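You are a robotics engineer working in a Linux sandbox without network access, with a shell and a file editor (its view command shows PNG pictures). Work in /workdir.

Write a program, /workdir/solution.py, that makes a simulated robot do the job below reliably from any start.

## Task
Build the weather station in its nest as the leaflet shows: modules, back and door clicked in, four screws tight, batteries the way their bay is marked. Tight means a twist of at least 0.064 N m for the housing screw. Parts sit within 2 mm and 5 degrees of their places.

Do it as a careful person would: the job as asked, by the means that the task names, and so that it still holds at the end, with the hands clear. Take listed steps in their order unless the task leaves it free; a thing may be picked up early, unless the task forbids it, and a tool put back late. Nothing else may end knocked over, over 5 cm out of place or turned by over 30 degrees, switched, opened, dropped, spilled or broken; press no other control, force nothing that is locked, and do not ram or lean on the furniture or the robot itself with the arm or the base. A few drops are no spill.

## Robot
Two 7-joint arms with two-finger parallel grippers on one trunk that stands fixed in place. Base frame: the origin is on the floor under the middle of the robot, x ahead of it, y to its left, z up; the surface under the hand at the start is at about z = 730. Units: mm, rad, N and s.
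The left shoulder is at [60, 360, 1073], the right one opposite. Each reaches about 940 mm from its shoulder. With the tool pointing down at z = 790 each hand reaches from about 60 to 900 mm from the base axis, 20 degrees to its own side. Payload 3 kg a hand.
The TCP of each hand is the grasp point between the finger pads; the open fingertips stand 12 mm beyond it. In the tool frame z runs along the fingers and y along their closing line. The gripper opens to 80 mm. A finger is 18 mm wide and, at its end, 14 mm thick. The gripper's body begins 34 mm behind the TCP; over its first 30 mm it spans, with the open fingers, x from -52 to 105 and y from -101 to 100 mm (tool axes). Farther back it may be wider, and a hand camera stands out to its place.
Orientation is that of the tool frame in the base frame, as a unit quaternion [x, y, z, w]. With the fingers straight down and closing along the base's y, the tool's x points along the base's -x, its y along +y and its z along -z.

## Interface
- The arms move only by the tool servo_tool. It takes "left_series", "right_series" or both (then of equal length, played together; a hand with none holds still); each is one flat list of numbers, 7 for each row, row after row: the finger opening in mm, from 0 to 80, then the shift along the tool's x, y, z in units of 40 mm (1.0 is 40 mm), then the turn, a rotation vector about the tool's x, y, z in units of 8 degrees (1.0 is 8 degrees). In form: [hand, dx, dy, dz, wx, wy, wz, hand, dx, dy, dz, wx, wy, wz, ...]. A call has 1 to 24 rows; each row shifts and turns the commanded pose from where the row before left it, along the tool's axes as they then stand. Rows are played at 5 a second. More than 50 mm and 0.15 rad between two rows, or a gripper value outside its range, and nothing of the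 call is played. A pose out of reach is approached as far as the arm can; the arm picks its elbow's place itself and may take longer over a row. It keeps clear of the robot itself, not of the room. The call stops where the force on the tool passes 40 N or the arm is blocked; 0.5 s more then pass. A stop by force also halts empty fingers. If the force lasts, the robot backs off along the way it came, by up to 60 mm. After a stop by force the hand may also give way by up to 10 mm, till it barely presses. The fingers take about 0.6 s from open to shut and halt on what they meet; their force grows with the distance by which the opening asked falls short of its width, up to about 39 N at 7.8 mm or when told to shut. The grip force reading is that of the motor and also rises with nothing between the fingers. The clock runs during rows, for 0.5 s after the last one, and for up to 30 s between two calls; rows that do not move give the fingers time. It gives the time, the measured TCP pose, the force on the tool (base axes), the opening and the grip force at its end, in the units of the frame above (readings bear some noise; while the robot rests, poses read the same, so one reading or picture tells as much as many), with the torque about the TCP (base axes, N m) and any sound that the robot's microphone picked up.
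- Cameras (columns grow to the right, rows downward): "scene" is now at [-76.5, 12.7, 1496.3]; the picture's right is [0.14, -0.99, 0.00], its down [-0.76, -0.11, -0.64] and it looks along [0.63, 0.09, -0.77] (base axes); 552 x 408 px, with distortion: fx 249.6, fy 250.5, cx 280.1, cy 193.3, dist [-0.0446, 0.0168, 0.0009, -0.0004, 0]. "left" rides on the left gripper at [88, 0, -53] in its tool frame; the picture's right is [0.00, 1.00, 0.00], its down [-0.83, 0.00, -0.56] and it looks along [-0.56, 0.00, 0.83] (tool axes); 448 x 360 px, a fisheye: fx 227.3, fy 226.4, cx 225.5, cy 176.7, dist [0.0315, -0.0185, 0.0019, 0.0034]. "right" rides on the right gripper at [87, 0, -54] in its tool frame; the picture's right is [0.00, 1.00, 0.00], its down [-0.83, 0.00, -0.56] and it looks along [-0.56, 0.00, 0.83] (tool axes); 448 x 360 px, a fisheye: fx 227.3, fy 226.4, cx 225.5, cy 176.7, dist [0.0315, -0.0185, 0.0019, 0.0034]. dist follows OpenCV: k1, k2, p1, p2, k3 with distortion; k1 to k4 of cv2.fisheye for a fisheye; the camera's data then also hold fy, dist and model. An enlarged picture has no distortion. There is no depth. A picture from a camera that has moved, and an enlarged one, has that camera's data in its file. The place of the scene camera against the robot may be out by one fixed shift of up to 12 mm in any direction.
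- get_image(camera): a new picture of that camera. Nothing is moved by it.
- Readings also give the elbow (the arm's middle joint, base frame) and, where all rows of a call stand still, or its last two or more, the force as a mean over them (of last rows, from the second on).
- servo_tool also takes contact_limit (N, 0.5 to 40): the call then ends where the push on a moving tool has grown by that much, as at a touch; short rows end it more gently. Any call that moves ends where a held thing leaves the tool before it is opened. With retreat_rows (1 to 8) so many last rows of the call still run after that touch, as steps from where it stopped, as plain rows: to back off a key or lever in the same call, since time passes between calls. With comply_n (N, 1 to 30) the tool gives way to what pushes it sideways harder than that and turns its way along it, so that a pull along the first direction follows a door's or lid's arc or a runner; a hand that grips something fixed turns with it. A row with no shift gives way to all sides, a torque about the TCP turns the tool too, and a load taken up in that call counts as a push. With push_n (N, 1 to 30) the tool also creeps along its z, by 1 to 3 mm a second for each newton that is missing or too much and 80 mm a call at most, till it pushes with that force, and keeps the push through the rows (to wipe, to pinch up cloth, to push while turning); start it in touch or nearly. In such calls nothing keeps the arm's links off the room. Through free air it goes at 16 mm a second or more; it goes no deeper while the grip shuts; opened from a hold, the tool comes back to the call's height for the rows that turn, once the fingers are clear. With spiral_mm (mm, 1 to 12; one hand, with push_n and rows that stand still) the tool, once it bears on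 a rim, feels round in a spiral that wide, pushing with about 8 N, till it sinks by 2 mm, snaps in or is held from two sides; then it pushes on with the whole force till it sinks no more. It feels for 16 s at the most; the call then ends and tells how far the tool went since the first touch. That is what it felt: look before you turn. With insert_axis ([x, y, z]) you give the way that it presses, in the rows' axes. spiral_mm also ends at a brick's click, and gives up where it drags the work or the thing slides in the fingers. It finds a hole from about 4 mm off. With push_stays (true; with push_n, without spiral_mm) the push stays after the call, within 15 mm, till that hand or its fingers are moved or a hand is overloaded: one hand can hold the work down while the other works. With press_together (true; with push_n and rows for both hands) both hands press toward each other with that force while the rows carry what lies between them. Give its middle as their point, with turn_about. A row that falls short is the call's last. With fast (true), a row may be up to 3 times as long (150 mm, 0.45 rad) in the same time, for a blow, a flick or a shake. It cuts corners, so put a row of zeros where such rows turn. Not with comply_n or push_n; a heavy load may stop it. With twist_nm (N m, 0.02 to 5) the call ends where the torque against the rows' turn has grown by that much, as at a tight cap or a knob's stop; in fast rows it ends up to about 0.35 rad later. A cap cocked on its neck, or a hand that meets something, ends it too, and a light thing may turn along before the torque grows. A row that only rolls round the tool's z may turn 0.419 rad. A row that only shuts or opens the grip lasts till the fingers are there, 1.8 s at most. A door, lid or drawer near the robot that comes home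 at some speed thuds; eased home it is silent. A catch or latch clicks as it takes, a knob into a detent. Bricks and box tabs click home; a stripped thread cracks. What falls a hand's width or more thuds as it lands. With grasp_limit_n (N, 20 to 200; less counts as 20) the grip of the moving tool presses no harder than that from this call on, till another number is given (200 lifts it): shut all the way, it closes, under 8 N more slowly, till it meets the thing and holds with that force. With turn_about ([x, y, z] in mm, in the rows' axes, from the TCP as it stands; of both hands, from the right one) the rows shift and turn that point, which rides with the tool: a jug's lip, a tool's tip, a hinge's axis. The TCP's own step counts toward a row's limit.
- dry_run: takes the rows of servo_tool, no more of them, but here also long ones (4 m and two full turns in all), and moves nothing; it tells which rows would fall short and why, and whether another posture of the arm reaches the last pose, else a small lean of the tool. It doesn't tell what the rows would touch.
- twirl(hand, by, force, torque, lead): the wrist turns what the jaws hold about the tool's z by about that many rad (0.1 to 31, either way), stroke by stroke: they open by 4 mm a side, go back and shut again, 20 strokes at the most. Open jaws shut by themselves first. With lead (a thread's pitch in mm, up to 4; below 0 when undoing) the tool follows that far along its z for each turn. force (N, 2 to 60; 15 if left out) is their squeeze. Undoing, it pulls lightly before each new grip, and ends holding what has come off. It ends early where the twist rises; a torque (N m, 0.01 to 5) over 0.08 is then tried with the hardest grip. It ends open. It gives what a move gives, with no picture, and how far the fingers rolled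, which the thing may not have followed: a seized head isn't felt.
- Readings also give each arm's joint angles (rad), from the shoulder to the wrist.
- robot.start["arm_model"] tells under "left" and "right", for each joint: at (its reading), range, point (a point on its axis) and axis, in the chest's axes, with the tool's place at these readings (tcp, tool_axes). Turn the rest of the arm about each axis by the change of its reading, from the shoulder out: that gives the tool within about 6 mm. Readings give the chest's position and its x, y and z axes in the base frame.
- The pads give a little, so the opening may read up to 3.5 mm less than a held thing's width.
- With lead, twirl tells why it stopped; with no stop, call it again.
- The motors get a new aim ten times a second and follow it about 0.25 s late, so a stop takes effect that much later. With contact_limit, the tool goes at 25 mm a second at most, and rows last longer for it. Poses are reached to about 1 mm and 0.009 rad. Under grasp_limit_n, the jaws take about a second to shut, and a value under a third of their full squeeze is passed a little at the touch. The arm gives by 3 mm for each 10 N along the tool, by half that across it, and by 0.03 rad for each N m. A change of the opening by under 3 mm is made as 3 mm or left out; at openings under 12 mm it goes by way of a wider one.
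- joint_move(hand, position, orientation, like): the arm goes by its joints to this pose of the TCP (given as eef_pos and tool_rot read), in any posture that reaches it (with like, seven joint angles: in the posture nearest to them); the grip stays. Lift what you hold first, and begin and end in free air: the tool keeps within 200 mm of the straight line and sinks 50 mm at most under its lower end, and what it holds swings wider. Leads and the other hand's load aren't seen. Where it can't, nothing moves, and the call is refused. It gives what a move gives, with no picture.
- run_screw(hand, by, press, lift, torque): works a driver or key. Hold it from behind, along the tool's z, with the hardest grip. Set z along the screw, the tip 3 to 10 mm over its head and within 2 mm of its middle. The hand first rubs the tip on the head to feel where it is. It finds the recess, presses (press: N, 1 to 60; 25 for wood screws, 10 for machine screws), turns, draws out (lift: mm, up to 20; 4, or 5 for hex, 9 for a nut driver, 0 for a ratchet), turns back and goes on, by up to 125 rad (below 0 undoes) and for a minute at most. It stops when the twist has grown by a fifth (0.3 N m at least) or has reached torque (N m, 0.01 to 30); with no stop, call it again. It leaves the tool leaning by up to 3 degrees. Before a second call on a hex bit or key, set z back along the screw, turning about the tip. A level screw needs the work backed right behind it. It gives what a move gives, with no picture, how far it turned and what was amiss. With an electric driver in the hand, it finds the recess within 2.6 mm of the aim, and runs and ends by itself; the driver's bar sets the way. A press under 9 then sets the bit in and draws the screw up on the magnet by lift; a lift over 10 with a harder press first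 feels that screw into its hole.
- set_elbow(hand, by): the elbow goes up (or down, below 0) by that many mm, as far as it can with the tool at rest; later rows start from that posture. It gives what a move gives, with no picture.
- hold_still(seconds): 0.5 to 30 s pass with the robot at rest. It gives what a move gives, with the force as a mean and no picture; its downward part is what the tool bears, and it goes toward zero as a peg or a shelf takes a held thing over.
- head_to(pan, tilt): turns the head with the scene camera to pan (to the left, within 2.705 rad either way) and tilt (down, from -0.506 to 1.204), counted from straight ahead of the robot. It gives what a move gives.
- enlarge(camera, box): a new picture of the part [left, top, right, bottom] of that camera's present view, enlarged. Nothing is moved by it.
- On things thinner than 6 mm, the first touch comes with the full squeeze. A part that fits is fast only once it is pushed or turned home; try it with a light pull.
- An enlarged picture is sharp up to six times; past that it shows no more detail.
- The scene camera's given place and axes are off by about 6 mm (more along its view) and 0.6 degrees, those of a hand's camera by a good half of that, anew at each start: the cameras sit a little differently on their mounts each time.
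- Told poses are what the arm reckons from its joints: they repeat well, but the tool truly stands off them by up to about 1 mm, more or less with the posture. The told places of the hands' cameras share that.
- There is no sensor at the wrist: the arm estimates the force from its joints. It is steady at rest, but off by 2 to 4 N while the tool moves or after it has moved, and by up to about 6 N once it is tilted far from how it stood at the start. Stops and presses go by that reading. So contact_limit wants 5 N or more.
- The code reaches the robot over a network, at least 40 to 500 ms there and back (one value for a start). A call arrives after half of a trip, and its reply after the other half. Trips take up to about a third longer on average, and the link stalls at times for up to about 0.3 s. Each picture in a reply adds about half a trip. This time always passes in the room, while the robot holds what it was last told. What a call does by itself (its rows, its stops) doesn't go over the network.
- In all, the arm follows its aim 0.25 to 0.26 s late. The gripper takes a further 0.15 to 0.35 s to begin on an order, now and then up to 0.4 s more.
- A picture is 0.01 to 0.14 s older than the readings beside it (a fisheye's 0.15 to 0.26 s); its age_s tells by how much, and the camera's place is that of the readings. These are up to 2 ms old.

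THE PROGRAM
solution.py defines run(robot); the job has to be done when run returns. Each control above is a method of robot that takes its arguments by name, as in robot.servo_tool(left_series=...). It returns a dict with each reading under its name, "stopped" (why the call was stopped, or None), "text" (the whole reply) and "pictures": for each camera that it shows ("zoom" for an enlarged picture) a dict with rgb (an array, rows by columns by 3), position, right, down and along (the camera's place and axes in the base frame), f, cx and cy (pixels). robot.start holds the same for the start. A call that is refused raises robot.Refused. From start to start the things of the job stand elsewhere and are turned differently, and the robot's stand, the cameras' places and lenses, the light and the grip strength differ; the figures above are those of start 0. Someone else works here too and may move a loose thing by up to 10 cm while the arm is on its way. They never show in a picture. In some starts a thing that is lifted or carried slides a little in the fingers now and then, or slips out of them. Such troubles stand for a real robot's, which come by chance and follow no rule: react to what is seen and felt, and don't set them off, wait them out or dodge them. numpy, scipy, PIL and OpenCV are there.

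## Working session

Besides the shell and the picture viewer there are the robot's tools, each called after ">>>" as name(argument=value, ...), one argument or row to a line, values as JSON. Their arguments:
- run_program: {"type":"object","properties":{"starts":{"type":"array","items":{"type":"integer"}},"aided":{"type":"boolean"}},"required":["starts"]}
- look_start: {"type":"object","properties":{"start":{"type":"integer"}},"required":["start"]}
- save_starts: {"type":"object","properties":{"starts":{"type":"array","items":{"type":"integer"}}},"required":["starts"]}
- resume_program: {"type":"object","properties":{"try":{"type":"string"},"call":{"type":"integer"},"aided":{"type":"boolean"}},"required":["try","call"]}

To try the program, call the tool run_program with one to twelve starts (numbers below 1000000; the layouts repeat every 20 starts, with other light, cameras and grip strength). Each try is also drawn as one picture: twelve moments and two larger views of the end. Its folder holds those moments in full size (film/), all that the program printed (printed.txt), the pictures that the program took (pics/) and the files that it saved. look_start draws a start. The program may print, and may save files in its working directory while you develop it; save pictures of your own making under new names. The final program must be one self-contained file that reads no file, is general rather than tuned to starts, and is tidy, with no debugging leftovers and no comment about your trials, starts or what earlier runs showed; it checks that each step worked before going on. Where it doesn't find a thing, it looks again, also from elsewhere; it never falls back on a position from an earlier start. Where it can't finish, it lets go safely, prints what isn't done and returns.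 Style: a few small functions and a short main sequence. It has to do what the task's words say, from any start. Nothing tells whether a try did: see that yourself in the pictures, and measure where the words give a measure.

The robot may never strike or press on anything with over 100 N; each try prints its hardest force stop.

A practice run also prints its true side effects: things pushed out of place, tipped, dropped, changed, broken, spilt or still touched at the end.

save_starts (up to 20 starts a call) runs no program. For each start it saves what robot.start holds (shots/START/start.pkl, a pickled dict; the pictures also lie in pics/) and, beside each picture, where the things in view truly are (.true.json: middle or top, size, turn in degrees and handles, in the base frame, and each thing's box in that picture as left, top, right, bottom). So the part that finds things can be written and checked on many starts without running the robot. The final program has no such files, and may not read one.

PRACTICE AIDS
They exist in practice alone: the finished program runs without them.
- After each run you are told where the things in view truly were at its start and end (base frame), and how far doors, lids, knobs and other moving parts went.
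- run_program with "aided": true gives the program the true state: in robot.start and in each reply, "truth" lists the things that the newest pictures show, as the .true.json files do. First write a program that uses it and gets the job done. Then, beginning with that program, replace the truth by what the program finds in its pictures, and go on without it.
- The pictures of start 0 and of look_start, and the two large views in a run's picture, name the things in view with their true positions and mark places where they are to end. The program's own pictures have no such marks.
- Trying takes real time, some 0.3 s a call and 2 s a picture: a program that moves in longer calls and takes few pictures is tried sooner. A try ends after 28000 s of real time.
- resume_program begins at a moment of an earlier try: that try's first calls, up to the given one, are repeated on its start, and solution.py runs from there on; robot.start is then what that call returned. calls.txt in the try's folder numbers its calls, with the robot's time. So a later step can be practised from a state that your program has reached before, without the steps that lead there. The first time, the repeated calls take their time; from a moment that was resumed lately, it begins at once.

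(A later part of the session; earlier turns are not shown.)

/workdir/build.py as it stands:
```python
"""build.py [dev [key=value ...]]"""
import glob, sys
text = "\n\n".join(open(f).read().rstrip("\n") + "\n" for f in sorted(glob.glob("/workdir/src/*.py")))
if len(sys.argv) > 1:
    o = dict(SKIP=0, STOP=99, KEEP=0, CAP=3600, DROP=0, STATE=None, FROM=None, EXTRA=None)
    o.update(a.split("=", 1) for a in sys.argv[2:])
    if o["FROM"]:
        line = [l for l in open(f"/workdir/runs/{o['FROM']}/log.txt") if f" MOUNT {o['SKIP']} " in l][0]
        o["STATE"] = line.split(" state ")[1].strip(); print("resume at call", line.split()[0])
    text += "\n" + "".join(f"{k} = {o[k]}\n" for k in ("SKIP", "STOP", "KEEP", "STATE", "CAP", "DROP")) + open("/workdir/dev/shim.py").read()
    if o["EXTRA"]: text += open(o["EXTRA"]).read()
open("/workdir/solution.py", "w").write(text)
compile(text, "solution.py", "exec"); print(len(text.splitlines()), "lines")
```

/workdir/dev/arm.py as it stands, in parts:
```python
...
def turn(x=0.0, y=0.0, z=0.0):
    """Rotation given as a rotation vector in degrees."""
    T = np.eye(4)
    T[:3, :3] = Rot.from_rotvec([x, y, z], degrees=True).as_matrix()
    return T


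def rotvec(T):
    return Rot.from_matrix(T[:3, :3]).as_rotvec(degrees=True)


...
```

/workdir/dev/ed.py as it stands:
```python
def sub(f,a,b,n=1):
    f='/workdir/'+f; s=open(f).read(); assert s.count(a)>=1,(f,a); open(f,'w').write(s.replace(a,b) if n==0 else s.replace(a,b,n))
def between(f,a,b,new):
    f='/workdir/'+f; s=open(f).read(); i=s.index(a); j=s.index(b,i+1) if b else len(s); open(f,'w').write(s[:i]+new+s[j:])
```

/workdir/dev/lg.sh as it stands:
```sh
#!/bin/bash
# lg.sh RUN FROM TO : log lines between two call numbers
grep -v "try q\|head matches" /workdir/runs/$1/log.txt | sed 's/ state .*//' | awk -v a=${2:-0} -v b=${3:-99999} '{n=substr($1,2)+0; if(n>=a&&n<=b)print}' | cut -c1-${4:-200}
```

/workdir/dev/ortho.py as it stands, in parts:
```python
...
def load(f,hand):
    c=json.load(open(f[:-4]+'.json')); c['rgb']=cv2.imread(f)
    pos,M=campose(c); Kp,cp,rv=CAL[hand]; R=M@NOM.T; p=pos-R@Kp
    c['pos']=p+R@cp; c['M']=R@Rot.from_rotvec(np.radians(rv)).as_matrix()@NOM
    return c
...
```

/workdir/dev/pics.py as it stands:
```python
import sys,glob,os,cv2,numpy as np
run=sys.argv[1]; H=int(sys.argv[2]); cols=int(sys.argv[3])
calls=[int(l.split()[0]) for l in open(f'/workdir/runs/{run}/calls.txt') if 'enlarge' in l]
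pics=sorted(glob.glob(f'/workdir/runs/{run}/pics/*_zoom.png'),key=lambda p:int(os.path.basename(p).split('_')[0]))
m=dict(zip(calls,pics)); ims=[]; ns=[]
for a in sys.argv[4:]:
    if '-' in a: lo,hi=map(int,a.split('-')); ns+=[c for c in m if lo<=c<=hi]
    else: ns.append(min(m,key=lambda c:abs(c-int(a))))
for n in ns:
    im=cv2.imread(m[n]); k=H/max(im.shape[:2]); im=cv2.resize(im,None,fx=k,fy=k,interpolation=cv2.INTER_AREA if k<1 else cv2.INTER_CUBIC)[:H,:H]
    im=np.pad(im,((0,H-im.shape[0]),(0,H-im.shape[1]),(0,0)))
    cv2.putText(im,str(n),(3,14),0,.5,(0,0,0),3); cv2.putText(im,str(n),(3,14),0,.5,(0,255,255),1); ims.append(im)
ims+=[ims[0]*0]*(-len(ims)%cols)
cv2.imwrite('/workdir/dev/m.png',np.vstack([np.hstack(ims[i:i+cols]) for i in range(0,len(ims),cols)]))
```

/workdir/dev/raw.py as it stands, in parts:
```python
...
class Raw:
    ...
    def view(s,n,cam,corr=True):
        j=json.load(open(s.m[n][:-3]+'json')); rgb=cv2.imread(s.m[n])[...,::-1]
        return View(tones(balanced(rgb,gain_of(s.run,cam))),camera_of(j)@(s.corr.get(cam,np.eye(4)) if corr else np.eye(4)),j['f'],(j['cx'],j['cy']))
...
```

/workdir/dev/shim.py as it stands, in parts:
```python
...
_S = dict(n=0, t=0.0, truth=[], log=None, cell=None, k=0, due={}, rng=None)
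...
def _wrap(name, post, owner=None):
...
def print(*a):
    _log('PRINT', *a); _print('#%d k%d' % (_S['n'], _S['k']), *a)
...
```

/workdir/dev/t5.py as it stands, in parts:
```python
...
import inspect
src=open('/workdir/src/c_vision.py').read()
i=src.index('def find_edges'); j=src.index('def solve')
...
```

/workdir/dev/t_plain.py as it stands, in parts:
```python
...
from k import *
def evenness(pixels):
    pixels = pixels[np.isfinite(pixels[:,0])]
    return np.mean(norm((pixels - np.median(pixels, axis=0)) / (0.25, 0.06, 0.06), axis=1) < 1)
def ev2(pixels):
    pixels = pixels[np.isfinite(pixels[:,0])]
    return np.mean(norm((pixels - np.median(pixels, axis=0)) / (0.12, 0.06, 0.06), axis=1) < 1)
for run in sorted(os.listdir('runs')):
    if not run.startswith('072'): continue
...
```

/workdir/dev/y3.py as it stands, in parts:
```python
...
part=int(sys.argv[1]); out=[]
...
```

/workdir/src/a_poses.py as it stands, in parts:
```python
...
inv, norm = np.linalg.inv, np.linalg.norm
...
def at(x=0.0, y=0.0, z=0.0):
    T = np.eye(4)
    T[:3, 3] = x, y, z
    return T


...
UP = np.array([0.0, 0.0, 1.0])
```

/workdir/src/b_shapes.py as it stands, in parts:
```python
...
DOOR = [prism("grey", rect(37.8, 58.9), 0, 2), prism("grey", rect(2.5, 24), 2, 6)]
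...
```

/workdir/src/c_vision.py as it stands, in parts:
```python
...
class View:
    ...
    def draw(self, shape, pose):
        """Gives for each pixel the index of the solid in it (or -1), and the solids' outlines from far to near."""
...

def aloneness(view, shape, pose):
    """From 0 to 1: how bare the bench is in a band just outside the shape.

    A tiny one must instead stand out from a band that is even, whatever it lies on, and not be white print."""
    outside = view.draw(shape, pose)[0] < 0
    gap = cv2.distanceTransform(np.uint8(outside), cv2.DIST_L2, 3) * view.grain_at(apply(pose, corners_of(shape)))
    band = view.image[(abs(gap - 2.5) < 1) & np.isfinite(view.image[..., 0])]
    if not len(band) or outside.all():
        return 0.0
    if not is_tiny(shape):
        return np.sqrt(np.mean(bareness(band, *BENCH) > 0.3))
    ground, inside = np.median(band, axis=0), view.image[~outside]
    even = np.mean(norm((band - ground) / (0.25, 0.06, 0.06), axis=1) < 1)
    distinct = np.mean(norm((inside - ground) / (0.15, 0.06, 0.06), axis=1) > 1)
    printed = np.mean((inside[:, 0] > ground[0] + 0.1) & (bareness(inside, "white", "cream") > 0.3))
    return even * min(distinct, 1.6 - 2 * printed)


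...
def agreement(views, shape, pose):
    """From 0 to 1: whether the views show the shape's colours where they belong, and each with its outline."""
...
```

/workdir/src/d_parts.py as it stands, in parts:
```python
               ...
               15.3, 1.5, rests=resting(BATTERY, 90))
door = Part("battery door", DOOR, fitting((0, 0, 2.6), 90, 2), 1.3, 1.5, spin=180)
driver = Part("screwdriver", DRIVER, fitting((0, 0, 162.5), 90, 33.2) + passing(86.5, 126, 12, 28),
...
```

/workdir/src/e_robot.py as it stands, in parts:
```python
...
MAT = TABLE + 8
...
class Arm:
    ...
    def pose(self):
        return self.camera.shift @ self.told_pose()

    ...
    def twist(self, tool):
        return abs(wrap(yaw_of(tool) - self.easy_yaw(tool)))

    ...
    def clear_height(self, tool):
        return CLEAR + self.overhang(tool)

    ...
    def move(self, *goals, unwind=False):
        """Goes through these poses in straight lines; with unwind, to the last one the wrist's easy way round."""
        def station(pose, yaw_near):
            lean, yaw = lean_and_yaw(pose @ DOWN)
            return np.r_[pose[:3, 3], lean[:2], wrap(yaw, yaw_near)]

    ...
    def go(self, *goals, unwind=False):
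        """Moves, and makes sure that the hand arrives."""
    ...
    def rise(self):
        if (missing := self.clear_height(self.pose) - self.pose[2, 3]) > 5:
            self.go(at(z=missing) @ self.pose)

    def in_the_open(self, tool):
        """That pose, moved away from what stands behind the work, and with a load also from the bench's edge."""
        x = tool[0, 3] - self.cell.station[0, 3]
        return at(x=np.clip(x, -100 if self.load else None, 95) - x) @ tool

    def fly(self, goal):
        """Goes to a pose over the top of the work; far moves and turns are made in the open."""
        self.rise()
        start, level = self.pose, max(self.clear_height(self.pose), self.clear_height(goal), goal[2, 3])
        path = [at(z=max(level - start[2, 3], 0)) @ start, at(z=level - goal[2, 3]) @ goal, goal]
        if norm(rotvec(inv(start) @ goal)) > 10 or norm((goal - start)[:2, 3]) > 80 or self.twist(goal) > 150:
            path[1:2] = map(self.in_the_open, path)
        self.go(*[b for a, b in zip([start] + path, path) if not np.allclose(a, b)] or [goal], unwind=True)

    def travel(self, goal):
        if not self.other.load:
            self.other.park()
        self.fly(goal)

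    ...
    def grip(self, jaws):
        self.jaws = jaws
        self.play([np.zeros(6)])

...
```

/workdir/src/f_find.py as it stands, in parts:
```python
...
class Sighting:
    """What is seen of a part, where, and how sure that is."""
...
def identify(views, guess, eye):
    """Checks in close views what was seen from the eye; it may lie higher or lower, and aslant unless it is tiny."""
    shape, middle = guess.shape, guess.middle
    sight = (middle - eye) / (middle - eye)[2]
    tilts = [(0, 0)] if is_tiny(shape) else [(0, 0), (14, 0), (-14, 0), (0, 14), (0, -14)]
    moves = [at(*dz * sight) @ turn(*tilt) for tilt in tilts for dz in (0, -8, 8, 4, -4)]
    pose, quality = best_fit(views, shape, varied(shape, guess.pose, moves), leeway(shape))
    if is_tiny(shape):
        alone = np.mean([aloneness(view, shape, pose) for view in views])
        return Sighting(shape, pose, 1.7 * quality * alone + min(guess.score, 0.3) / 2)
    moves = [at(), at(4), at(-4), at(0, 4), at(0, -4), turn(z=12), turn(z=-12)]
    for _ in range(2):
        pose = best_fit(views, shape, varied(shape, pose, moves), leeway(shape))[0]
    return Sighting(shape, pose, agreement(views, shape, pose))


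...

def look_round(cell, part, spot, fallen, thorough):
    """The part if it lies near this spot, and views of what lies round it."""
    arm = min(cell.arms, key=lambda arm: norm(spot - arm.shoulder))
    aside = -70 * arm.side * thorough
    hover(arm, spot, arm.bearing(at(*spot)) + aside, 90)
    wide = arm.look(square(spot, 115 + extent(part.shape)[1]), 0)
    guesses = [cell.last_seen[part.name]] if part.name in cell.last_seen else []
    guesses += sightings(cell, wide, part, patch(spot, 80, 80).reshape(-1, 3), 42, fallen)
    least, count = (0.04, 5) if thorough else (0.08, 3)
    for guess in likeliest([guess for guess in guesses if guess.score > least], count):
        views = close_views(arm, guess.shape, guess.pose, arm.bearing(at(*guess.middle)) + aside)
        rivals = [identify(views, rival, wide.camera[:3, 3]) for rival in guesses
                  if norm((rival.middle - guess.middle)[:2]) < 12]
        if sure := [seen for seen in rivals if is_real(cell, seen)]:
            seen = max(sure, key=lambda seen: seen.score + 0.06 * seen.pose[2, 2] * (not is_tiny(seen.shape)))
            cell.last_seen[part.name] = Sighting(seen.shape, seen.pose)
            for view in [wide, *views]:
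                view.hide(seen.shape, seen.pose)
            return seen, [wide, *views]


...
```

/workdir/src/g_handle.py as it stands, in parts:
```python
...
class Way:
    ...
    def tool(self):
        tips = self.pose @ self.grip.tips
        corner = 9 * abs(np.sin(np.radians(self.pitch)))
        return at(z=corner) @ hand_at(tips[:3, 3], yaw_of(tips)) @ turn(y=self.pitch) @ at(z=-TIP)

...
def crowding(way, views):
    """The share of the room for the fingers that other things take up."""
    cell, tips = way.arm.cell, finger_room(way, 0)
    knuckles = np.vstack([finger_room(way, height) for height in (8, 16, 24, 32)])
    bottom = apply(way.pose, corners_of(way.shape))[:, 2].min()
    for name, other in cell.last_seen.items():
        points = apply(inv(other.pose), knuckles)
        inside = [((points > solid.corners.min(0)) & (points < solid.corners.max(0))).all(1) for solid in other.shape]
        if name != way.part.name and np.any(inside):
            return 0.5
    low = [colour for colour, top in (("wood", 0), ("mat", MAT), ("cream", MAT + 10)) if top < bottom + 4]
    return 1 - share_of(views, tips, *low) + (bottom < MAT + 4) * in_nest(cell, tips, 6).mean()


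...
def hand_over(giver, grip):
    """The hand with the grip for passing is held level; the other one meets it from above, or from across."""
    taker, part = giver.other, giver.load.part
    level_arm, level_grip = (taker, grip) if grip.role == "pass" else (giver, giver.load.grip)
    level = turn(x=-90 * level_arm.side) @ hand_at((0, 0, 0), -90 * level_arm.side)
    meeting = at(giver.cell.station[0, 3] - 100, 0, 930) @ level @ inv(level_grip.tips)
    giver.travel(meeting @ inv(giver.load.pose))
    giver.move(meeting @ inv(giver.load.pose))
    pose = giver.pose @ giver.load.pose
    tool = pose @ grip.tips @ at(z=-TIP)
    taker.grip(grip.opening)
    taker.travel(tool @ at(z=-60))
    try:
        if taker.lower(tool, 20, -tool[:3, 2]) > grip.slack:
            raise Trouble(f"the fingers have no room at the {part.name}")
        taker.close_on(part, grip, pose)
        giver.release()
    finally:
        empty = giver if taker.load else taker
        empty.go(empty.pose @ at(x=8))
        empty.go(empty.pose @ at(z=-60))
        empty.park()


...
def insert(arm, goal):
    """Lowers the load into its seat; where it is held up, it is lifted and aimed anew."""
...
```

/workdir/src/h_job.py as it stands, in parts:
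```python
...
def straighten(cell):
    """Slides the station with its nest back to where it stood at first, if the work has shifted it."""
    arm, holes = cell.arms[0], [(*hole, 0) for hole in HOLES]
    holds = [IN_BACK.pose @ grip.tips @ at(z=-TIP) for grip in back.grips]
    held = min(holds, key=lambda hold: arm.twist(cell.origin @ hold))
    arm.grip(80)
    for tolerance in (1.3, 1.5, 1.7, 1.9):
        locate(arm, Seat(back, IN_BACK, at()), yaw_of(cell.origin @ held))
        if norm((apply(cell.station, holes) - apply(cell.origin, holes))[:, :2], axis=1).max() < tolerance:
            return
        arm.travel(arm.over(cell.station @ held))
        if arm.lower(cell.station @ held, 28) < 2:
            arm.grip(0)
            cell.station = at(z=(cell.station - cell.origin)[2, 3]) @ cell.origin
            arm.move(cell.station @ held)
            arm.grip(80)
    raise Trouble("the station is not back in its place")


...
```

```bash
cd /workdir && dev/lg.sh 072_start710 1355 1457 210 | grep -v "hand matches"; python3 dev/pics.py 072_start710 450 4 1357 1359 1365 1366 1369 1390 1400 1402 1410 1412 1432 1453
```

```text
#1355 2760s   fit check_load DRIVER q0.56 moved [-0.5  0.4 -1.8] [-0.5 -1.1 -0. ]
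#1355 2760s     slip [ 0.2 -0.2 -1.5] [-0.5 -0.9 -0. ] w 31.4 TRUE d=[-3.1  3.9  3. ] yaw-52.0 tilt86
#1359 2767s   fit locate BACK q0.69 moved [ 0.1  0.2 -0.4] [-0.   0.   0.1] [618.1 -74.3 754.6] lean[0.5 0.6] yaw-0.3 TRUE d=[-0.8  0.6 -1.4] yaw-90.0 tilt0
#1361 2771s   lower left left -0.2 err [ 0.1  0.  -0.2] [-0.3  0.1 -0.4] [634.5  32.3 963.2] lean[-0.3  0.1] yaw-50 F [0.9, -0.8, 0.3]
#1362 2824s     run_screw left  [636.9, 31.2, 961.8] F [0.2, 0.6, 5.4] T [-0.11, 0.14, 0.16] turned: 0.0 | stopped: the bit has found no recess
#1362 2824s   DROVE [ 18. 106.] aside 0 0 tip in tool axes [-0.5  1.  -5.6] the bit has found no recess true [637.0, 31.0, 777.0]
#1366 2828s   fit check_load DRIVER q0.55 moved [-5.6  1.2 -2.9] [-1.6 -6.6 -0.2]
#1366 2828s     slip [ 0.9 -0.6 -2.2] [-1.6 -6.4 -0.2] w 31.4 TRUE d=[-7.3  3.5  7. ] yaw-19.0 tilt81
#1366 2828s PRINT Trying again: the screwdriver has slid in the fingers.
#1369 2834s   fit check_load DRIVER q0.57 moved [-5.9  1.2 -3.2] [-1.8 -8.8 -0.2]
#1369 2834s     slip [ 2.9 -0.7 -2.2] [-1.8 -8.6 -0.2] w 31.4 TRUE d=[-5.5  3.3  6.8] yaw-24.0 tilt81
#1381 2856s   lower right left 0.1 err [ 0.3 -0.1 -0.3] [ 0.2 -0.1 -0.2] [518.8 -11.8 929.7] lean[90.1 -0.2] yaw90 F [2.4, 1.5, 0.3]
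#1382 2858s   gripped right screwdriver pass w 30.0 slip [-0.2  0.  -0. ] [-0.   0.2  0. ]
#1393 2879s   lower right left 0.2 err [0.4 1.  0.2] [-0.  -0.   0.2] [ 468.  -133.5  751.5] lean[0. 0.] yaw91 F [-0.4, -0.3, 0.7]
#1405 2900s   identify right DRIVER s0.00 q0.64 [ 463.8 -266.6  744.1] lean[-86.9   4.1] yaw-170.3 TRUE d=[-1.4  1.7 -3.5] yaw-92.0 tilt0
#1405 2900s   identify right DRIVER s0.24 q0.64 [ 463.9 -266.6  744. ] lean[-86.8   4.1] yaw-170.7 TRUE d=[-1.3  1.7 -3.6] yaw-92.0 tilt0
#1405 2900s  TAKE screwdriver pass right pitch 0 placer left twist 15 stretch 392 open 39 cost 0.6 crowd 0.00
#1414 2917s   fit take DRIVER q0.71 moved [ 0.   0.  -0.3] [ 0.6 -0.2 -0.1] [ 463.8 -266.5  742.7] lean[-86.3   4.2] yaw-170.9 TRUE d=[-1.3  1.7 -3.8] yaw-92.0 tilt0
#1429 2938s   lower right left -0.5 err [ 0.1  0.1 -0.5] [-0.  -0.3  0.1] [ 467.5 -140.6  750.5] lean[-0.  -0.3] yaw88 F [-1.4, 0.9, 1.0]
#1430 2939s   gripped right screwdriver pass w 27.4 slip [ 0.1  0.  -0.3] [-0.  -0.2  0. ]
#1432 2941s   fit check_load DRIVER q0.74 moved [-0.4 -0.3  0.5] [-0.   0.  -0.1]
#1432 2941s     slip [-0.3 -0.3  0.2] [-0.  -0.2 -0.1] w 27.4 TRUE d=[-0.6  2.3 -5. ] yaw-92.0 tilt10
#1443 2963s   lower left left 0.0 err [-0.8 -0.8 -0. ] [0.1 0.2 0. ] [517.4 -16.4 978. ] lean[3.9 0.3] yaw-90 F [1.2, 0.0, 2.1]
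#1444 2965s   gripped left screwdriver fit w 31.4 slip [0.6 0.  0.2] [-0. -0.  0.]
#1451 2978s   fit check_load DRIVER q0.74 moved [-0.6 -0.3 -0.6] [ 0.4 -0.  -0. ]
#1451 2978s     slip [ 0.   0.1 -0.4] [ 0.4 -0.  -0. ] w 31.4 TRUE d=[-2.7  3.4  1.2] yaw-61.0 tilt86
#1455 2984s   fit locate BACK q0.00 moved [0. 0. 0.] [-0. -0.  0.] [618.1 -74.3 754.6] lean[0.5 0.6] yaw-0.3 TRUE d=[29.2  6.6 -1.4] yaw-75.0 tilt0
#1457 2990s PRINT Trying again: the station is not where it was.
```

View /workdir/dev/m.png

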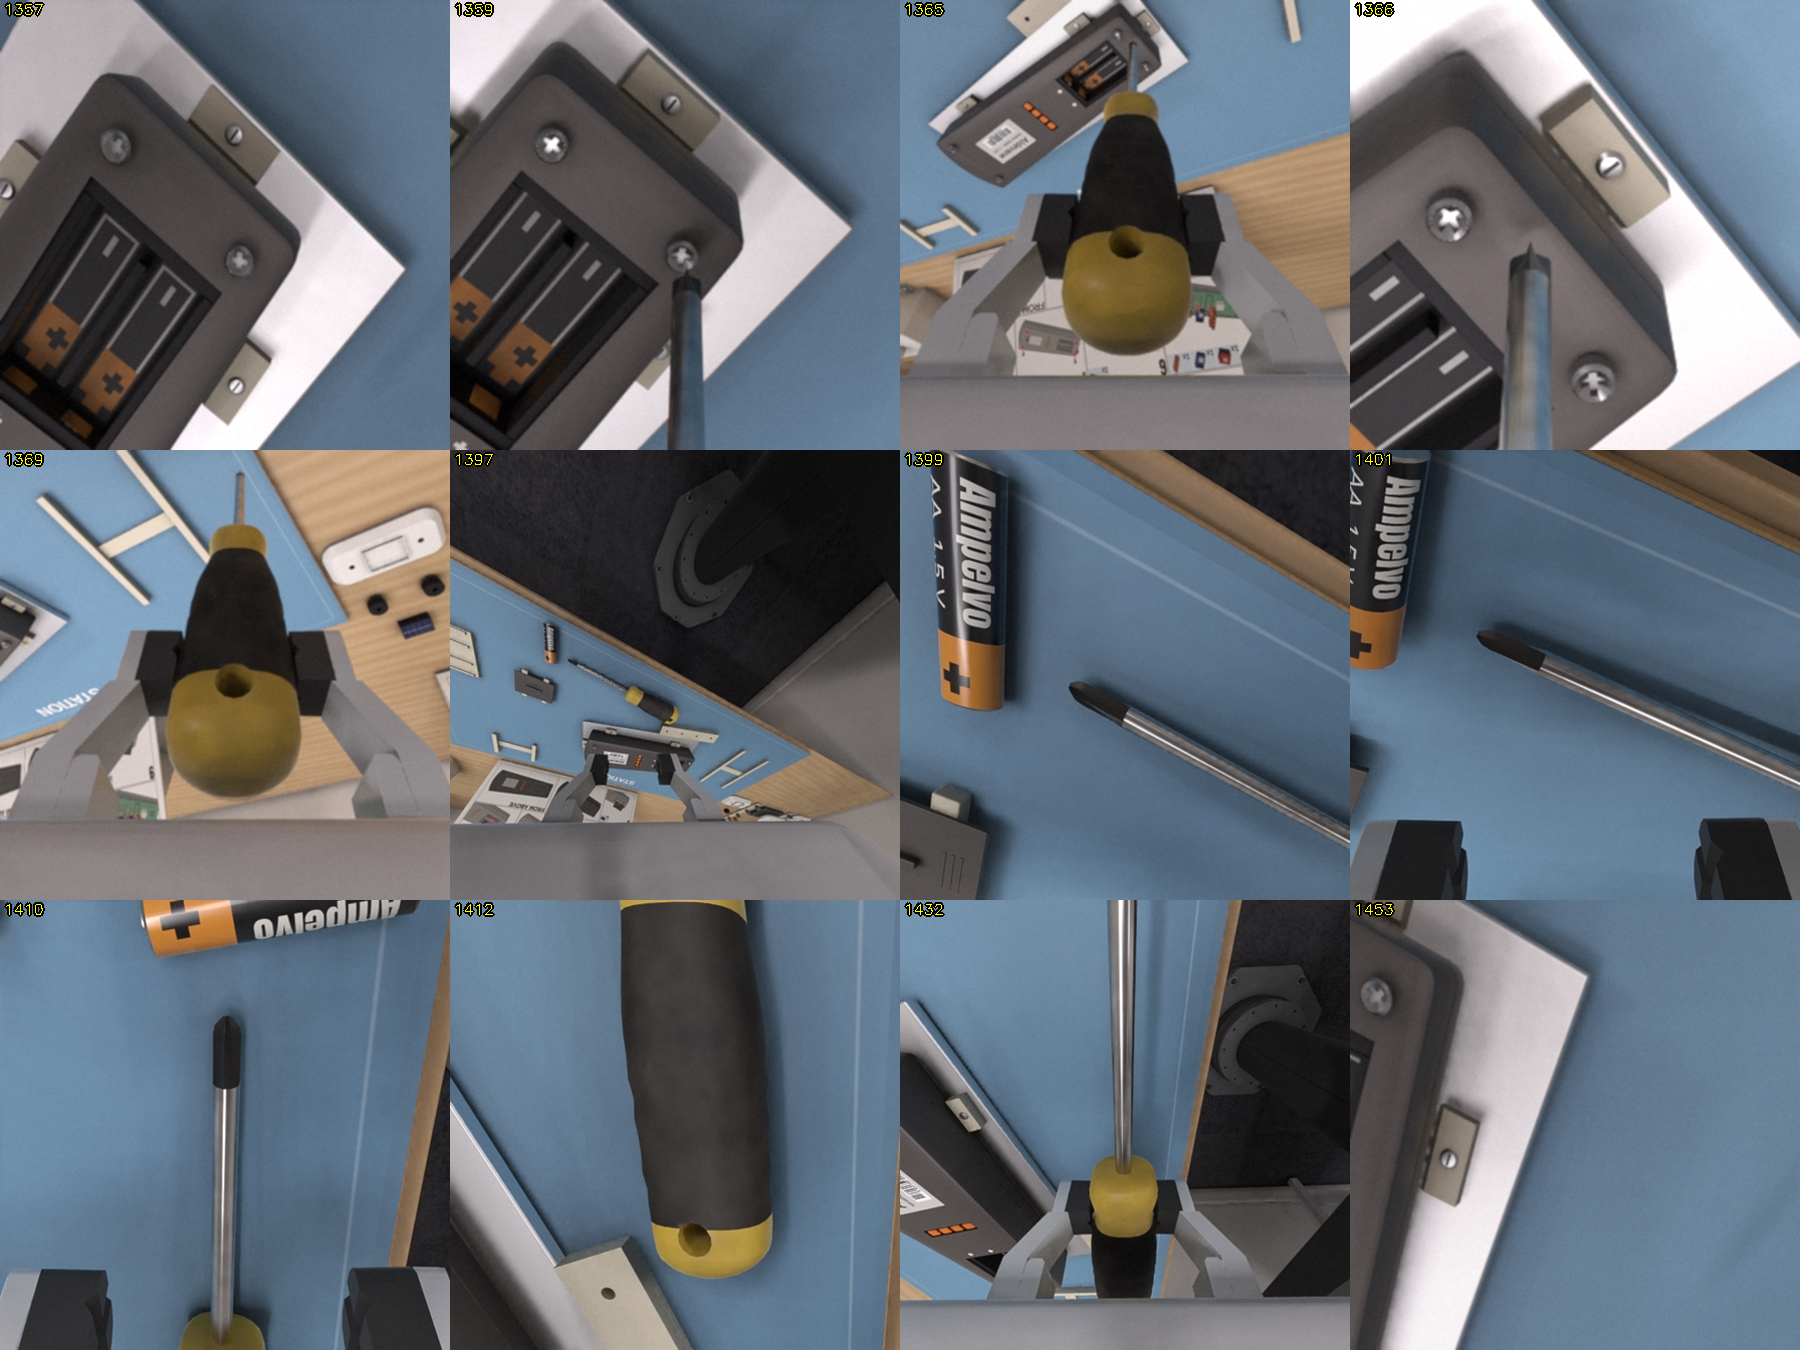

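```bash
cd /workdir && dev/lg.sh 072_start704 1665 1825 200 | grep -v "hand matches"; echo; dev/lg.sh 072_start709 770 945 170 | grep -E "TAKE|lower|PRINT|DRAG|fit take|gripped"
```

```text
#1670 2617s   lower left left -0.3 err [-0.6  0.7 -0.3] [-0.   0.5  0.3] [667.5 -17.5 777.6] lean[-0.2  0.6] yaw-90 F [1.3, -1.8, -1.1]
#1682 2630s   fit locate BACK q0.82 moved [-0.1 -2.4  0. ] [-0.2  0.1  0. ] [667.6 -27.2 756. ] lean[-0.2  0.2] yaw0.0 TRUE d=[-0.4 -0.1 -0. ] yaw-90.0 tilt0
#1693 2643s   lower left left 0.3 err [ 0.3 -0.6  0.3] [ 0.   0.3 -0. ] [668.  -17.7 778.2] lean[-0.2  0.5] yaw-90 F [-0.6, -1.2, -1.2]
#1705 2657s   fit locate BACK q0.84 moved [-0.1 -2.   0.1] [-0.1  0.   0. ] [667.6 -26.8 756.1] lean[-0.1  0.1] yaw0.1 TRUE d=[-0.4 -0.7  0.1] yaw-90.0 tilt0
#1716 2670s   lower left left -0.3 err [ 0.2 -0.1 -0.3] [-0.1 -0.2 -0.1] [667.8 -16.8 777.7] lean[-0.2 -0.1] yaw-90 F [1.1, -2.0, -1.0]
#1728 2684s   fit locate BACK q0.80 moved [-0.3 -1.8 -0.1] [-0.1  0.1 -0. ] [667.4 -26.6 755.9] lean[-0.1  0.1] yaw-0.0 TRUE d=[-0.6 -0.5 -0.1] yaw-90.0 tilt0
#1739 2697s   lower left left -0.3 err [ 0.3 -0.4 -0.3] [-0.1 -0.1 -0.2] [667.7 -16.9 777.6] lean[-0.2  0. ] yaw-90 F [-0.1, -1.1, -1.0]
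#1742 2701s PRINT Trying again: the station is not back in its place.
#1752 2711s   fit locate BACK q0.81 moved [-0.5 -1.6  0.1] [-0.   0.1 -0.1] [667.2 -26.3 756.1] lean[-0.   0.1] yaw-0.0 TRUE d=[ 0.3 -0.3  0.1] yaw-90.0 tilt0
#1763 2724s   lower left left -0.4 err [-0.4  0.  -0.4] [0.  0.  0.2] [666.9 -16.3 777.6] lean[-0.   0.2] yaw-90 F [0.1, -1.6, 0.1]
#1775 2737s   fit locate BACK q0.83 moved [-0.8 -1.6 -0.1] [-0.1  0.1 -0.3] [666.9 -26.3 755.9] lean[-0.1  0.1] yaw-0.3 TRUE d=[-0.1 -0.2 -0.1] yaw-90.0 tilt0
#1786 2750s   lower left left 0.1 err [0.4 0.2 0.1] [-0.2  0.4 -0.1] [667.4 -16.1 778. ] lean[-0.3  0.5] yaw-90 F [0.9, -2.1, -0.8]
#1798 2763s   fit locate BACK q0.84 moved [-0.9 -1.8  0.1] [-0.   0.1 -0.1] [666.8 -26.5 756.1] lean[-0.1  0.1] yaw-0.1 TRUE d=[-0.2 -0.4  0.1] yaw-90.0 tilt0
#1809 2775s   lower left left -0.6 err [-0.9 -0.1 -0.6] [-0.1 -0.1 -0.1] [666.  -16.6 777.4] lean[-0.2  0. ] yaw-90 F [1.2, -1.5, -0.6]
#1821 2788s   fit locate BACK q0.86 moved [-1.  -1.5  0.1] [-0.1 -0.  -0.1] [666.7 -26.2 756.2] lean[-0.1  0.1] yaw-0.1 TRUE d=[-0.3 -0.1  0.2] yaw-90.0 tilt0
#1821 2788s CENTRED [-1.  -1.5  0.2]
#1821 2788s PRINT The weather station is built.
#1822 2793s PRINT real 2877 s, cpu 196 s, sim 2793 s

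#782 1028s  TAKE screw pass left pitch 0 placer right twist 98 stretch 535 open 13 cost 3.1 crowd 0.04
#788 1041s   fit take SCREW q0.44 moved [ 0.4  0.  -0. ] [-0. -0.  0.] [477.7 -83.4 739.7] lean[-13.9 -78.8] yaw-100.0 TRUE d=[-0.1 -0.   0.1] yaw-68.0 tilt80
#799 1053s   lower left left 11.2 err [ 0.5  0.1 11.3] [-0.1  0.   0.1] [480.1 -83.6 761.5] lean[-0.1  0. ] yaw170 F [0.5, 0.3, 5.4]
#799 1053s PRINT Trying again: the fingers have no room at the screw.
#812 1076s  TAKE screw pass left pitch 0 placer right twist 99 stretch 535 open 13 cost 6.1 crowd 0.04
#819 1091s   fit take SCREW q0.49 moved [ 0.8  0.1 -0. ] [ 0.  -0.   3.9] [478.2 -82.8 739.7] lean[ -9.5 -79.5] yaw-96.8 TRUE d=[0.4 0.1 0.1] yaw-68.0 tilt80
#830 1103s   lower left left 10.7 err [ 0.5 -0.3 10.9] [ 0.1 -0.  -0.4] [480.6 -83.3 761.1] lean[ 0.1 -0. ] yaw173 F [-0.2, 0.9, 5.1]
#830 1103s PRINT Trying again: the fingers have no room at the screw.
#841 1126s  TAKE screw shift right pitch 0 placer None twist 90 stretch 417 open 16 cost 8.5 crowd 0.16
#846 1134s   fit take SCREW q0.80 moved [ 0.4 -0.  -0. ] [-0.  -0.  -1.5] [477.4 -83.5 739.7] lean[-15.6 -78.5] yaw-101.3 TRUE d=[-0.3  0.   0.1] yaw-68.0 tilt80
#857 1146s   lower right left 9.8 err [-0.1 -0.  10. ] [-0.1 -0.1  0. ] [460.9 -80.2 761. ] lean[-0.1 -0.1] yaw-11 F [-0.5, -0.9, 0.9]
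#857 1146s PRINT Trying again: the fingers have no room at the screw.
#866 1161s  TAKE screw shift right pitch 0 placer None twist 39 stretch 423 open 24 cost 9.2 crowd 0.13
#871 1169s   fit take SCREW q0.66 moved [-0. -0. -0.] [-0.  -0.  -0.6] [477.2 -83.4 739.6] lean[-14.2 -78.8] yaw-100.2 TRUE d=[-0.5  0.   0. ] yaw-68.0 tilt80
#882 1182s   lower right left 9.8 err [-0.3 -0.1 10. ] [-0.1 -0.4  0.1] [468.8 -81.6 761. ] lean[-0.1 -0.4] yaw40 F [0.2, -2.5, 3.3]
#882 1182s PRINT Trying again: the fingers have no room at the screw.
#893 1196s  TAKE screw pass left pitch 0 placer right twist 98 stretch 535 open 13 cost 9.9 crowd 0.06
#899 1209s   fit take SCREW q0.51 moved [ 0.3 -0.  -0. ] [-0.  -0.   1.6] [477.7 -83.2 739.7] lean[-11.7 -79.1] yaw-98.4 TRUE d=[-0.1 -0.1  0.1] yaw-68.0 tilt80
#910 1221s   lower left left 10.9 err [ 0.6 -0.4 11. ] [ 0.2 -0.1 -0.1] [480.2 -83.9 761.2] lean[ 0.2 -0.1] yaw172 F [0.3, -1.5, 4.9]
#910 1221s PRINT Trying again: the fingers have no room at the screw.
#921 1246s  TAKE screw shift right pitch 0 placer None twist 21 stretch 423 open 25 cost 12.5 crowd 0.50
#926 1253s   fit take SCREW q0.50 moved [ 0.3 -0.4 -0. ] [0.  0.  0.6] [477.6 -83.7 739.7] lean[-13.2 -78.9] yaw-99.5 TRUE d=[-0.2 -0.4  0.1] yaw-68.0 tilt80
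#938 1266s   lower right left 0.4 err [-0.5  0.2  0.4] [-0.3 -0.   0.2] [469.  -82.2 751.5] lean[-0.3 -0. ] yaw101 F [-1.5, -1.3, 0.6]
#939 1268s   gripped right screw shift w 15.0 slip [0.1 0.  0.4] [-0.  -0.2 -0. ]
```

```bash
cd /workdir && dev/lg.sh 072_start728 1470 1700 190 | grep -E "TAKE|lower|PRINT|DRAG|fit take|gripped|stopped"; grep -h "force" runs/072_start722/log.txt | cut -c1-260 | head
```

```text
#1483 2310s  TAKE battery fit right pitch 0 placer right twist 48 stretch 575 open 24 cost 15.1 crowd 1.00
#1488 2317s   fit take BATTERY q0.96 moved [-0.9  0.9  2.6] [5.8 0.5 1.2] [ 710.5 -388.7  745.1] lean[89.8  2.9] yaw2.9 TRUE d=[-0.5 -0.   0.1] yaw-88.0 tilt0
#1501 2331s   lower right left 2.5 err [0.5 0.2 2.6] [-0.   0.2 -0.3] [ 711.1 -388.5  757.9] lean[-0.   0.2] yaw92 F [-0.1, 1.0, -0.6]
#1501 2331s PRINT Trying again: the fingers have no room at the battery.
#1512 2350s  TAKE battery shift right pitch 0 placer None twist 51 stretch 576 open 60 cost 3.2 crowd 0.00
#1517 2358s   fit take BATTERY q0.76 moved [-0.1 -0.   0. ] [ 0.6  0.4 -0.2] [ 710.9 -389.1  744.3] lean[88.   1.8] yaw3.9 TRUE d=[-0.1 -0.4 -0.7] yaw-88.0 tilt0
#1530 2372s   lower right left 1.1 err [-0.1  0.2  1.1] [-0.1  0.   0.1] [ 710.8 -388.7  750.2] lean[-0.1  0. ] yaw-9 F [1.3, 1.0, 1.1]
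#1531 2373s   gripped right battery shift w 50.6 slip [-0.2 -0.   1.1] [-0.   0.5 -0. ]
#1540 2385s   lower right left -0.1 err [-0.1 -0.8 -0.1] [ 0.2 -0.2 -0.2] [518.8 100.6 750.6] lean[ 3.4 -0.2] yaw90 F [0.3, 1.6, -0.3]
#1551 2405s  TAKE battery shift left pitch 0 placer None twist 85 stretch 455 open 23 cost 2.7 crowd 0.00
#1556 2412s   fit take BATTERY q0.72 moved [ 0.7 -0.1 -0.7] [ 0.1 -0.4  0.1] [520.3 100.9 744.9] lean[-16.3  87.7] yaw106.7 TRUE d=[ 0.6 -0.  -0.1] yaw11.0 tilt0
#1568 2424s   lower left left -0.0 err [ 0.4  0.1 -0. ] [-0.1 -0.2  0.2] [521.  101.1 750.6] lean[-0.1 -0.2] yaw11 F [-1.3, 1.8, 1.9]
#1569 2426s   gripped left battery shift w 13.0 slip [ 0.4 -0.  -0.1] [-0.  -0.2 -0. ]
#1578 2438s   lower left left 0.6 err [ 0.4 -0.4  0.6] [ 0.3 -0.2 -0.3] [519.3 100.9 750.4] lean[-0.  -0.3] yaw-75 F [-0.7, 0.5, 3.4]
#1588 2452s  TAKE battery shift left pitch 0 placer None twist 0 stretch 452 open 23 cost 2.7 crowd 0.00
#1593 2459s   fit take BATTERY q0.71 moved [-0.  -0.2 -0.9] [-1.5  0.1  0.5] [517.6 101.7 744.7] lean[84.6 24.3] yaw28.1 TRUE d=[-0.3 -0.7 -0.3] yaw-75.0 tilt10
#1605 2472s   lower left left 0.1 err [-0.  -0.1  0.1] [ 0.4  0.3 -0.3] [517.7 101.1 750.5] lean[0.4 0.3] yaw-74 F [-2.2, 0.5, 1.3]
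#1606 2473s   gripped left battery shift w 13.0 slip [-0.  -0.   0.1] [-0.  -1.7 -0. ]
#1616 2483s   lower left left 1.0 err [-0.7 -0.   1. ] [-0.2 -0.1 -0.1] [518.2 101.3 750.5] lean[-0.4 -0.1] yaw-74 F [-1.0, 2.5, 1.5]
#1626 2498s  TAKE battery shift left pitch 0 placer None twist 89 stretch 454 open 60 cost 16.9 crowd 0.92
#1631 2507s   fit take BATTERY q0.69 moved [-0.4  0.8  2.4] [3.6 0.3 1.2] [520.1 102.3 745.6] lean[84.7 24.9] yaw29.0 TRUE d=[ 0.2 -0.   0.6] yaw-75.0 tilt8
#1644 2521s   lower left left 1.0 err [-0.1  0.   1.1] [ 0.3 -0.4 -0.1] [517.3 101.9 750.4] lean[ 0.3 -0.4] yaw-163 F [-2.7, 1.2, 0.7]
#1645 2523s   gripped left battery shift w 49.7 slip [-0.   0.   1.1] [0.  0.3 0. ]
#1654 2535s   lower left left 0.3 err [0.  0.1 0.3] [-0.2  0.   0.3] [518.9 101.4 750.3] lean[-0.1  0.1] yaw-74 F [-1.7, 1.4, 4.1]
#1656 2538s PRINT Trying again: the battery can't be brought to lie well.
#1664 2550s  TAKE battery shift left pitch 0 placer None twist 88 stretch 454 open 23 cost 2.7 crowd 0.00
#1669 2558s   fit take BATTERY q0.63 moved [ 0.6  0.2 -0.3] [-0.7 -0.6  0.2] [519.3 101.6 744.8] lean[-21.5  86.5] yaw112.8 TRUE d=[ 0.6  0.7 -0.2] yaw14.0 tilt12
#1681 2570s   lower left left -0.1 err [ 0.6 -0.5 -0.1] [ 0.  -0.2 -0. ] [520.3 101.1 750.4] lean[ 0.  -0.2] yaw14 F [0.8, 1.6, -0.4]
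#1682 2571s   gripped left battery shift w 13.0 slip [ 0.6  0.  -0.2] [-0.  -0.2 -0. ]
#1691 2584s   lower left left 0.7 err [-0.1 -0.5  0.7] [ 0.1  0.1 -0.1] [518.8 100.8 750.2] lean[-0.5 -0.1] yaw-74 F [-2.2, 4.4, 3.7]
#947 1274s     servo_tool right  [411.6, -51.9, 750.4] F [0.3, -0.6, 0.1] T [-0.08, -0.07, -0.14] stops so far: 1, the hardest at 40 N | stopped in row 1 (right hand): the force on the tool passed its limit at 40 N (the readings are from after the stop); the c
```

```bash
cd /workdir && cp -r src src_bak9 && python3 - <<'E'
import sys; sys.path.insert(0,'dev')
from ed import *
# evenness
sub('src/c_vision.py','''def aloneness(view, shape, pose):''','''def evenness(pixels):
    """The share of the visible ones of these pixels that have about the same tone."""
    pixels = pixels[np.isfinite(pixels[:, 0])]
    return len(pixels) and np.mean(norm((pixels - np.median(pixels, axis=0)) / (0.25, 0.06, 0.06), axis=1) < 1)


def aloneness(view, shape, pose):''')
sub('src/c_vision.py','''    even = np.mean(norm((band - ground) / (0.25, 0.06, 0.06), axis=1) < 1)
''','')
sub('src/c_vision.py','return even * min(','return evenness(band) * min(')
sub('src/f_find.py','''    """Checks in close views what was seen from the eye; it may lie higher or lower, and aslant unless it is tiny."""''',
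'''    """Checks in close views what was seen from the eye; it may lie higher or lower, and aslant unless it is tiny.

    The back's label and bay have the door's outline, but are not plain as it is."""''')
sub('src/f_find.py','''    return Sighting(shape, pose, agreement(views, shape, pose))
''','''    plain = shape is not DOOR or np.mean([evenness(view.image[view.draw(shape, pose)[0] >= 0]) for view in views])
    return Sighting(shape, pose, agreement(views, shape, pose) * min(plain / 0.88, 1))
''')
sub('src/f_find.py','''def look_round(cell''','''def unspun(cell, part, pose):
    """Of the poses that look alike: a battery's with its grip on top, and the door's that is turned as it last was."""
    before = cell.last_seen[part.name].pose if part.name in cell.last_seen else cell.station
    step, toward = (2, UP) if part is battery else (180 if part is door else 360, before[:3, 1])
    return max((pose @ turn(z=spin) for spin in range(0, 360, step)), key=lambda pose: pose[:3, 1] @ toward)


def look_round(cell''')
sub('src/f_find.py','''            cell.last_seen[part.name] = Sighting(seen.shape, seen.pose)
''','''            seen.pose = unspun(cell, part, seen.pose)
            cell.last_seen[part.name] = Sighting(seen.shape, seen.pose)
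''')
sub('src/d_parts.py','1.3, 1.5, spin=180)','1.3, 1.5)')
sub('src/g_handle.py','("mat", MAT), ("cream"','("mat", MAT - 2), ("cream"')
# carrying
between('src/e_robot.py','    def in_the_open','    def travel','''    def in_the_open(self, tool):
        """That pose, moved away from what stands behind the work, and with a load also from the bench's edge.

        The screwdriver, which would bounce farthest, is kept over the middle of the bench."""
        x = tool[0, 3] - self.cell.station[0, 3]
        least = self.load and (0 if self.load.part is driver else -100)
        return at(x=np.clip(x, least, 95) - x) @ tool

    def fly(self, goal):
        """Goes to a pose over the top of the work; far moves and turns are made in the open."""
        self.rise()
        start, level = self.pose, max(self.clear_height(self.pose), self.clear_height(goal), goal[2, 3])
        path = [at(z=max(level - start[2, 3], 0)) @ start, at(z=level - goal[2, 3]) @ goal, goal]
        if norm(rotvec(inv(start) @ goal)) > 10 or norm((goal - start)[:2, 3]) > 80 or self.twist(goal) > 150:
            path[:2] = map(self.in_the_open, [start] + path)
        self.go(*[b for a, b in zip([start] + path, path) if not np.allclose(a, b)] or [goal], unwind=True)

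''')
sub('src/g_handle.py','meeting = at(giver.cell.station[0, 3] - 100, 0, 930) @ level','meeting = giver.in_the_open(at(z=930)) @ level')
# squaring up
sub('src/h_job.py','''    """Slides the station with its nest back to where it stood at first, if the work has shifted it."""''',
'''    """Slides the station with its nest back to where it stood at first, if the work has shifted it.

    The hand aims a little beyond, because the arm gives."""''')
sub('src/h_job.py','''            cell.station = at(z=(cell.station - cell.origin)[2, 3]) @ cell.origin
            arm.move(cell.station @ held)
''','''            *aside, height = (cell.station - cell.origin)[:3, 3]
            cell.station = at(z=height) @ cell.origin
            arm.move(at(*aside / -(norm(aside) + 0.5)) @ cell.station @ held)
''')
E
awk 'length>120' src/*.py; python3 build.py dev CAP=5000; python3 -c "
import numpy as np
*a,h=np.array([1.,2,3]); print(a / -(np.linalg.norm(a)+.5))"
```

```text
1892 lines
[-0.365488   -0.73097599]
```

```bash
cd /workdir && python3 - <<'E'
import sys; sys.path.insert(0,'dev')
from ed import *
between('src/e_robot.py','        path = [at(z=max(level','        self.go(*[b','''        low, high = (at(z=np.clip(level - start[2, 3], 0, most)) @ start for most in (5, None))
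        path = [high, at(z=level - goal[2, 3]) @ goal, goal]
        if norm(rotvec(inv(start) @ goal)) > 10 or norm((goal - start)[:2, 3]) > 80 or self.twist(goal) > 150:
            path = [low, *map(self.in_the_open, [low] + path), goal]
''')
E
cat > dev/x_driver.py <<'E'

def _schedule2(r, arm, part, grip, pose):
    if part is driver and not _S.get('dd'):
        _S['dd'] = 1; _S['due'][arm.name] = int(_S['rng'].uniform(3, 16))
    if part is door and grip.role == 'fit' and not _S.get('dd2') and _S['rng'].random() < .6:
        _S['dd2'] = 1; _S['due'][arm.name] = int(_S['rng'].uniform(6, 20))
_wrap('close_on', _schedule2, Arm)
E
python3 build.py dev CAP=6000 EXTRA=dev/x_driver.py
```

```text
1900 lines
```

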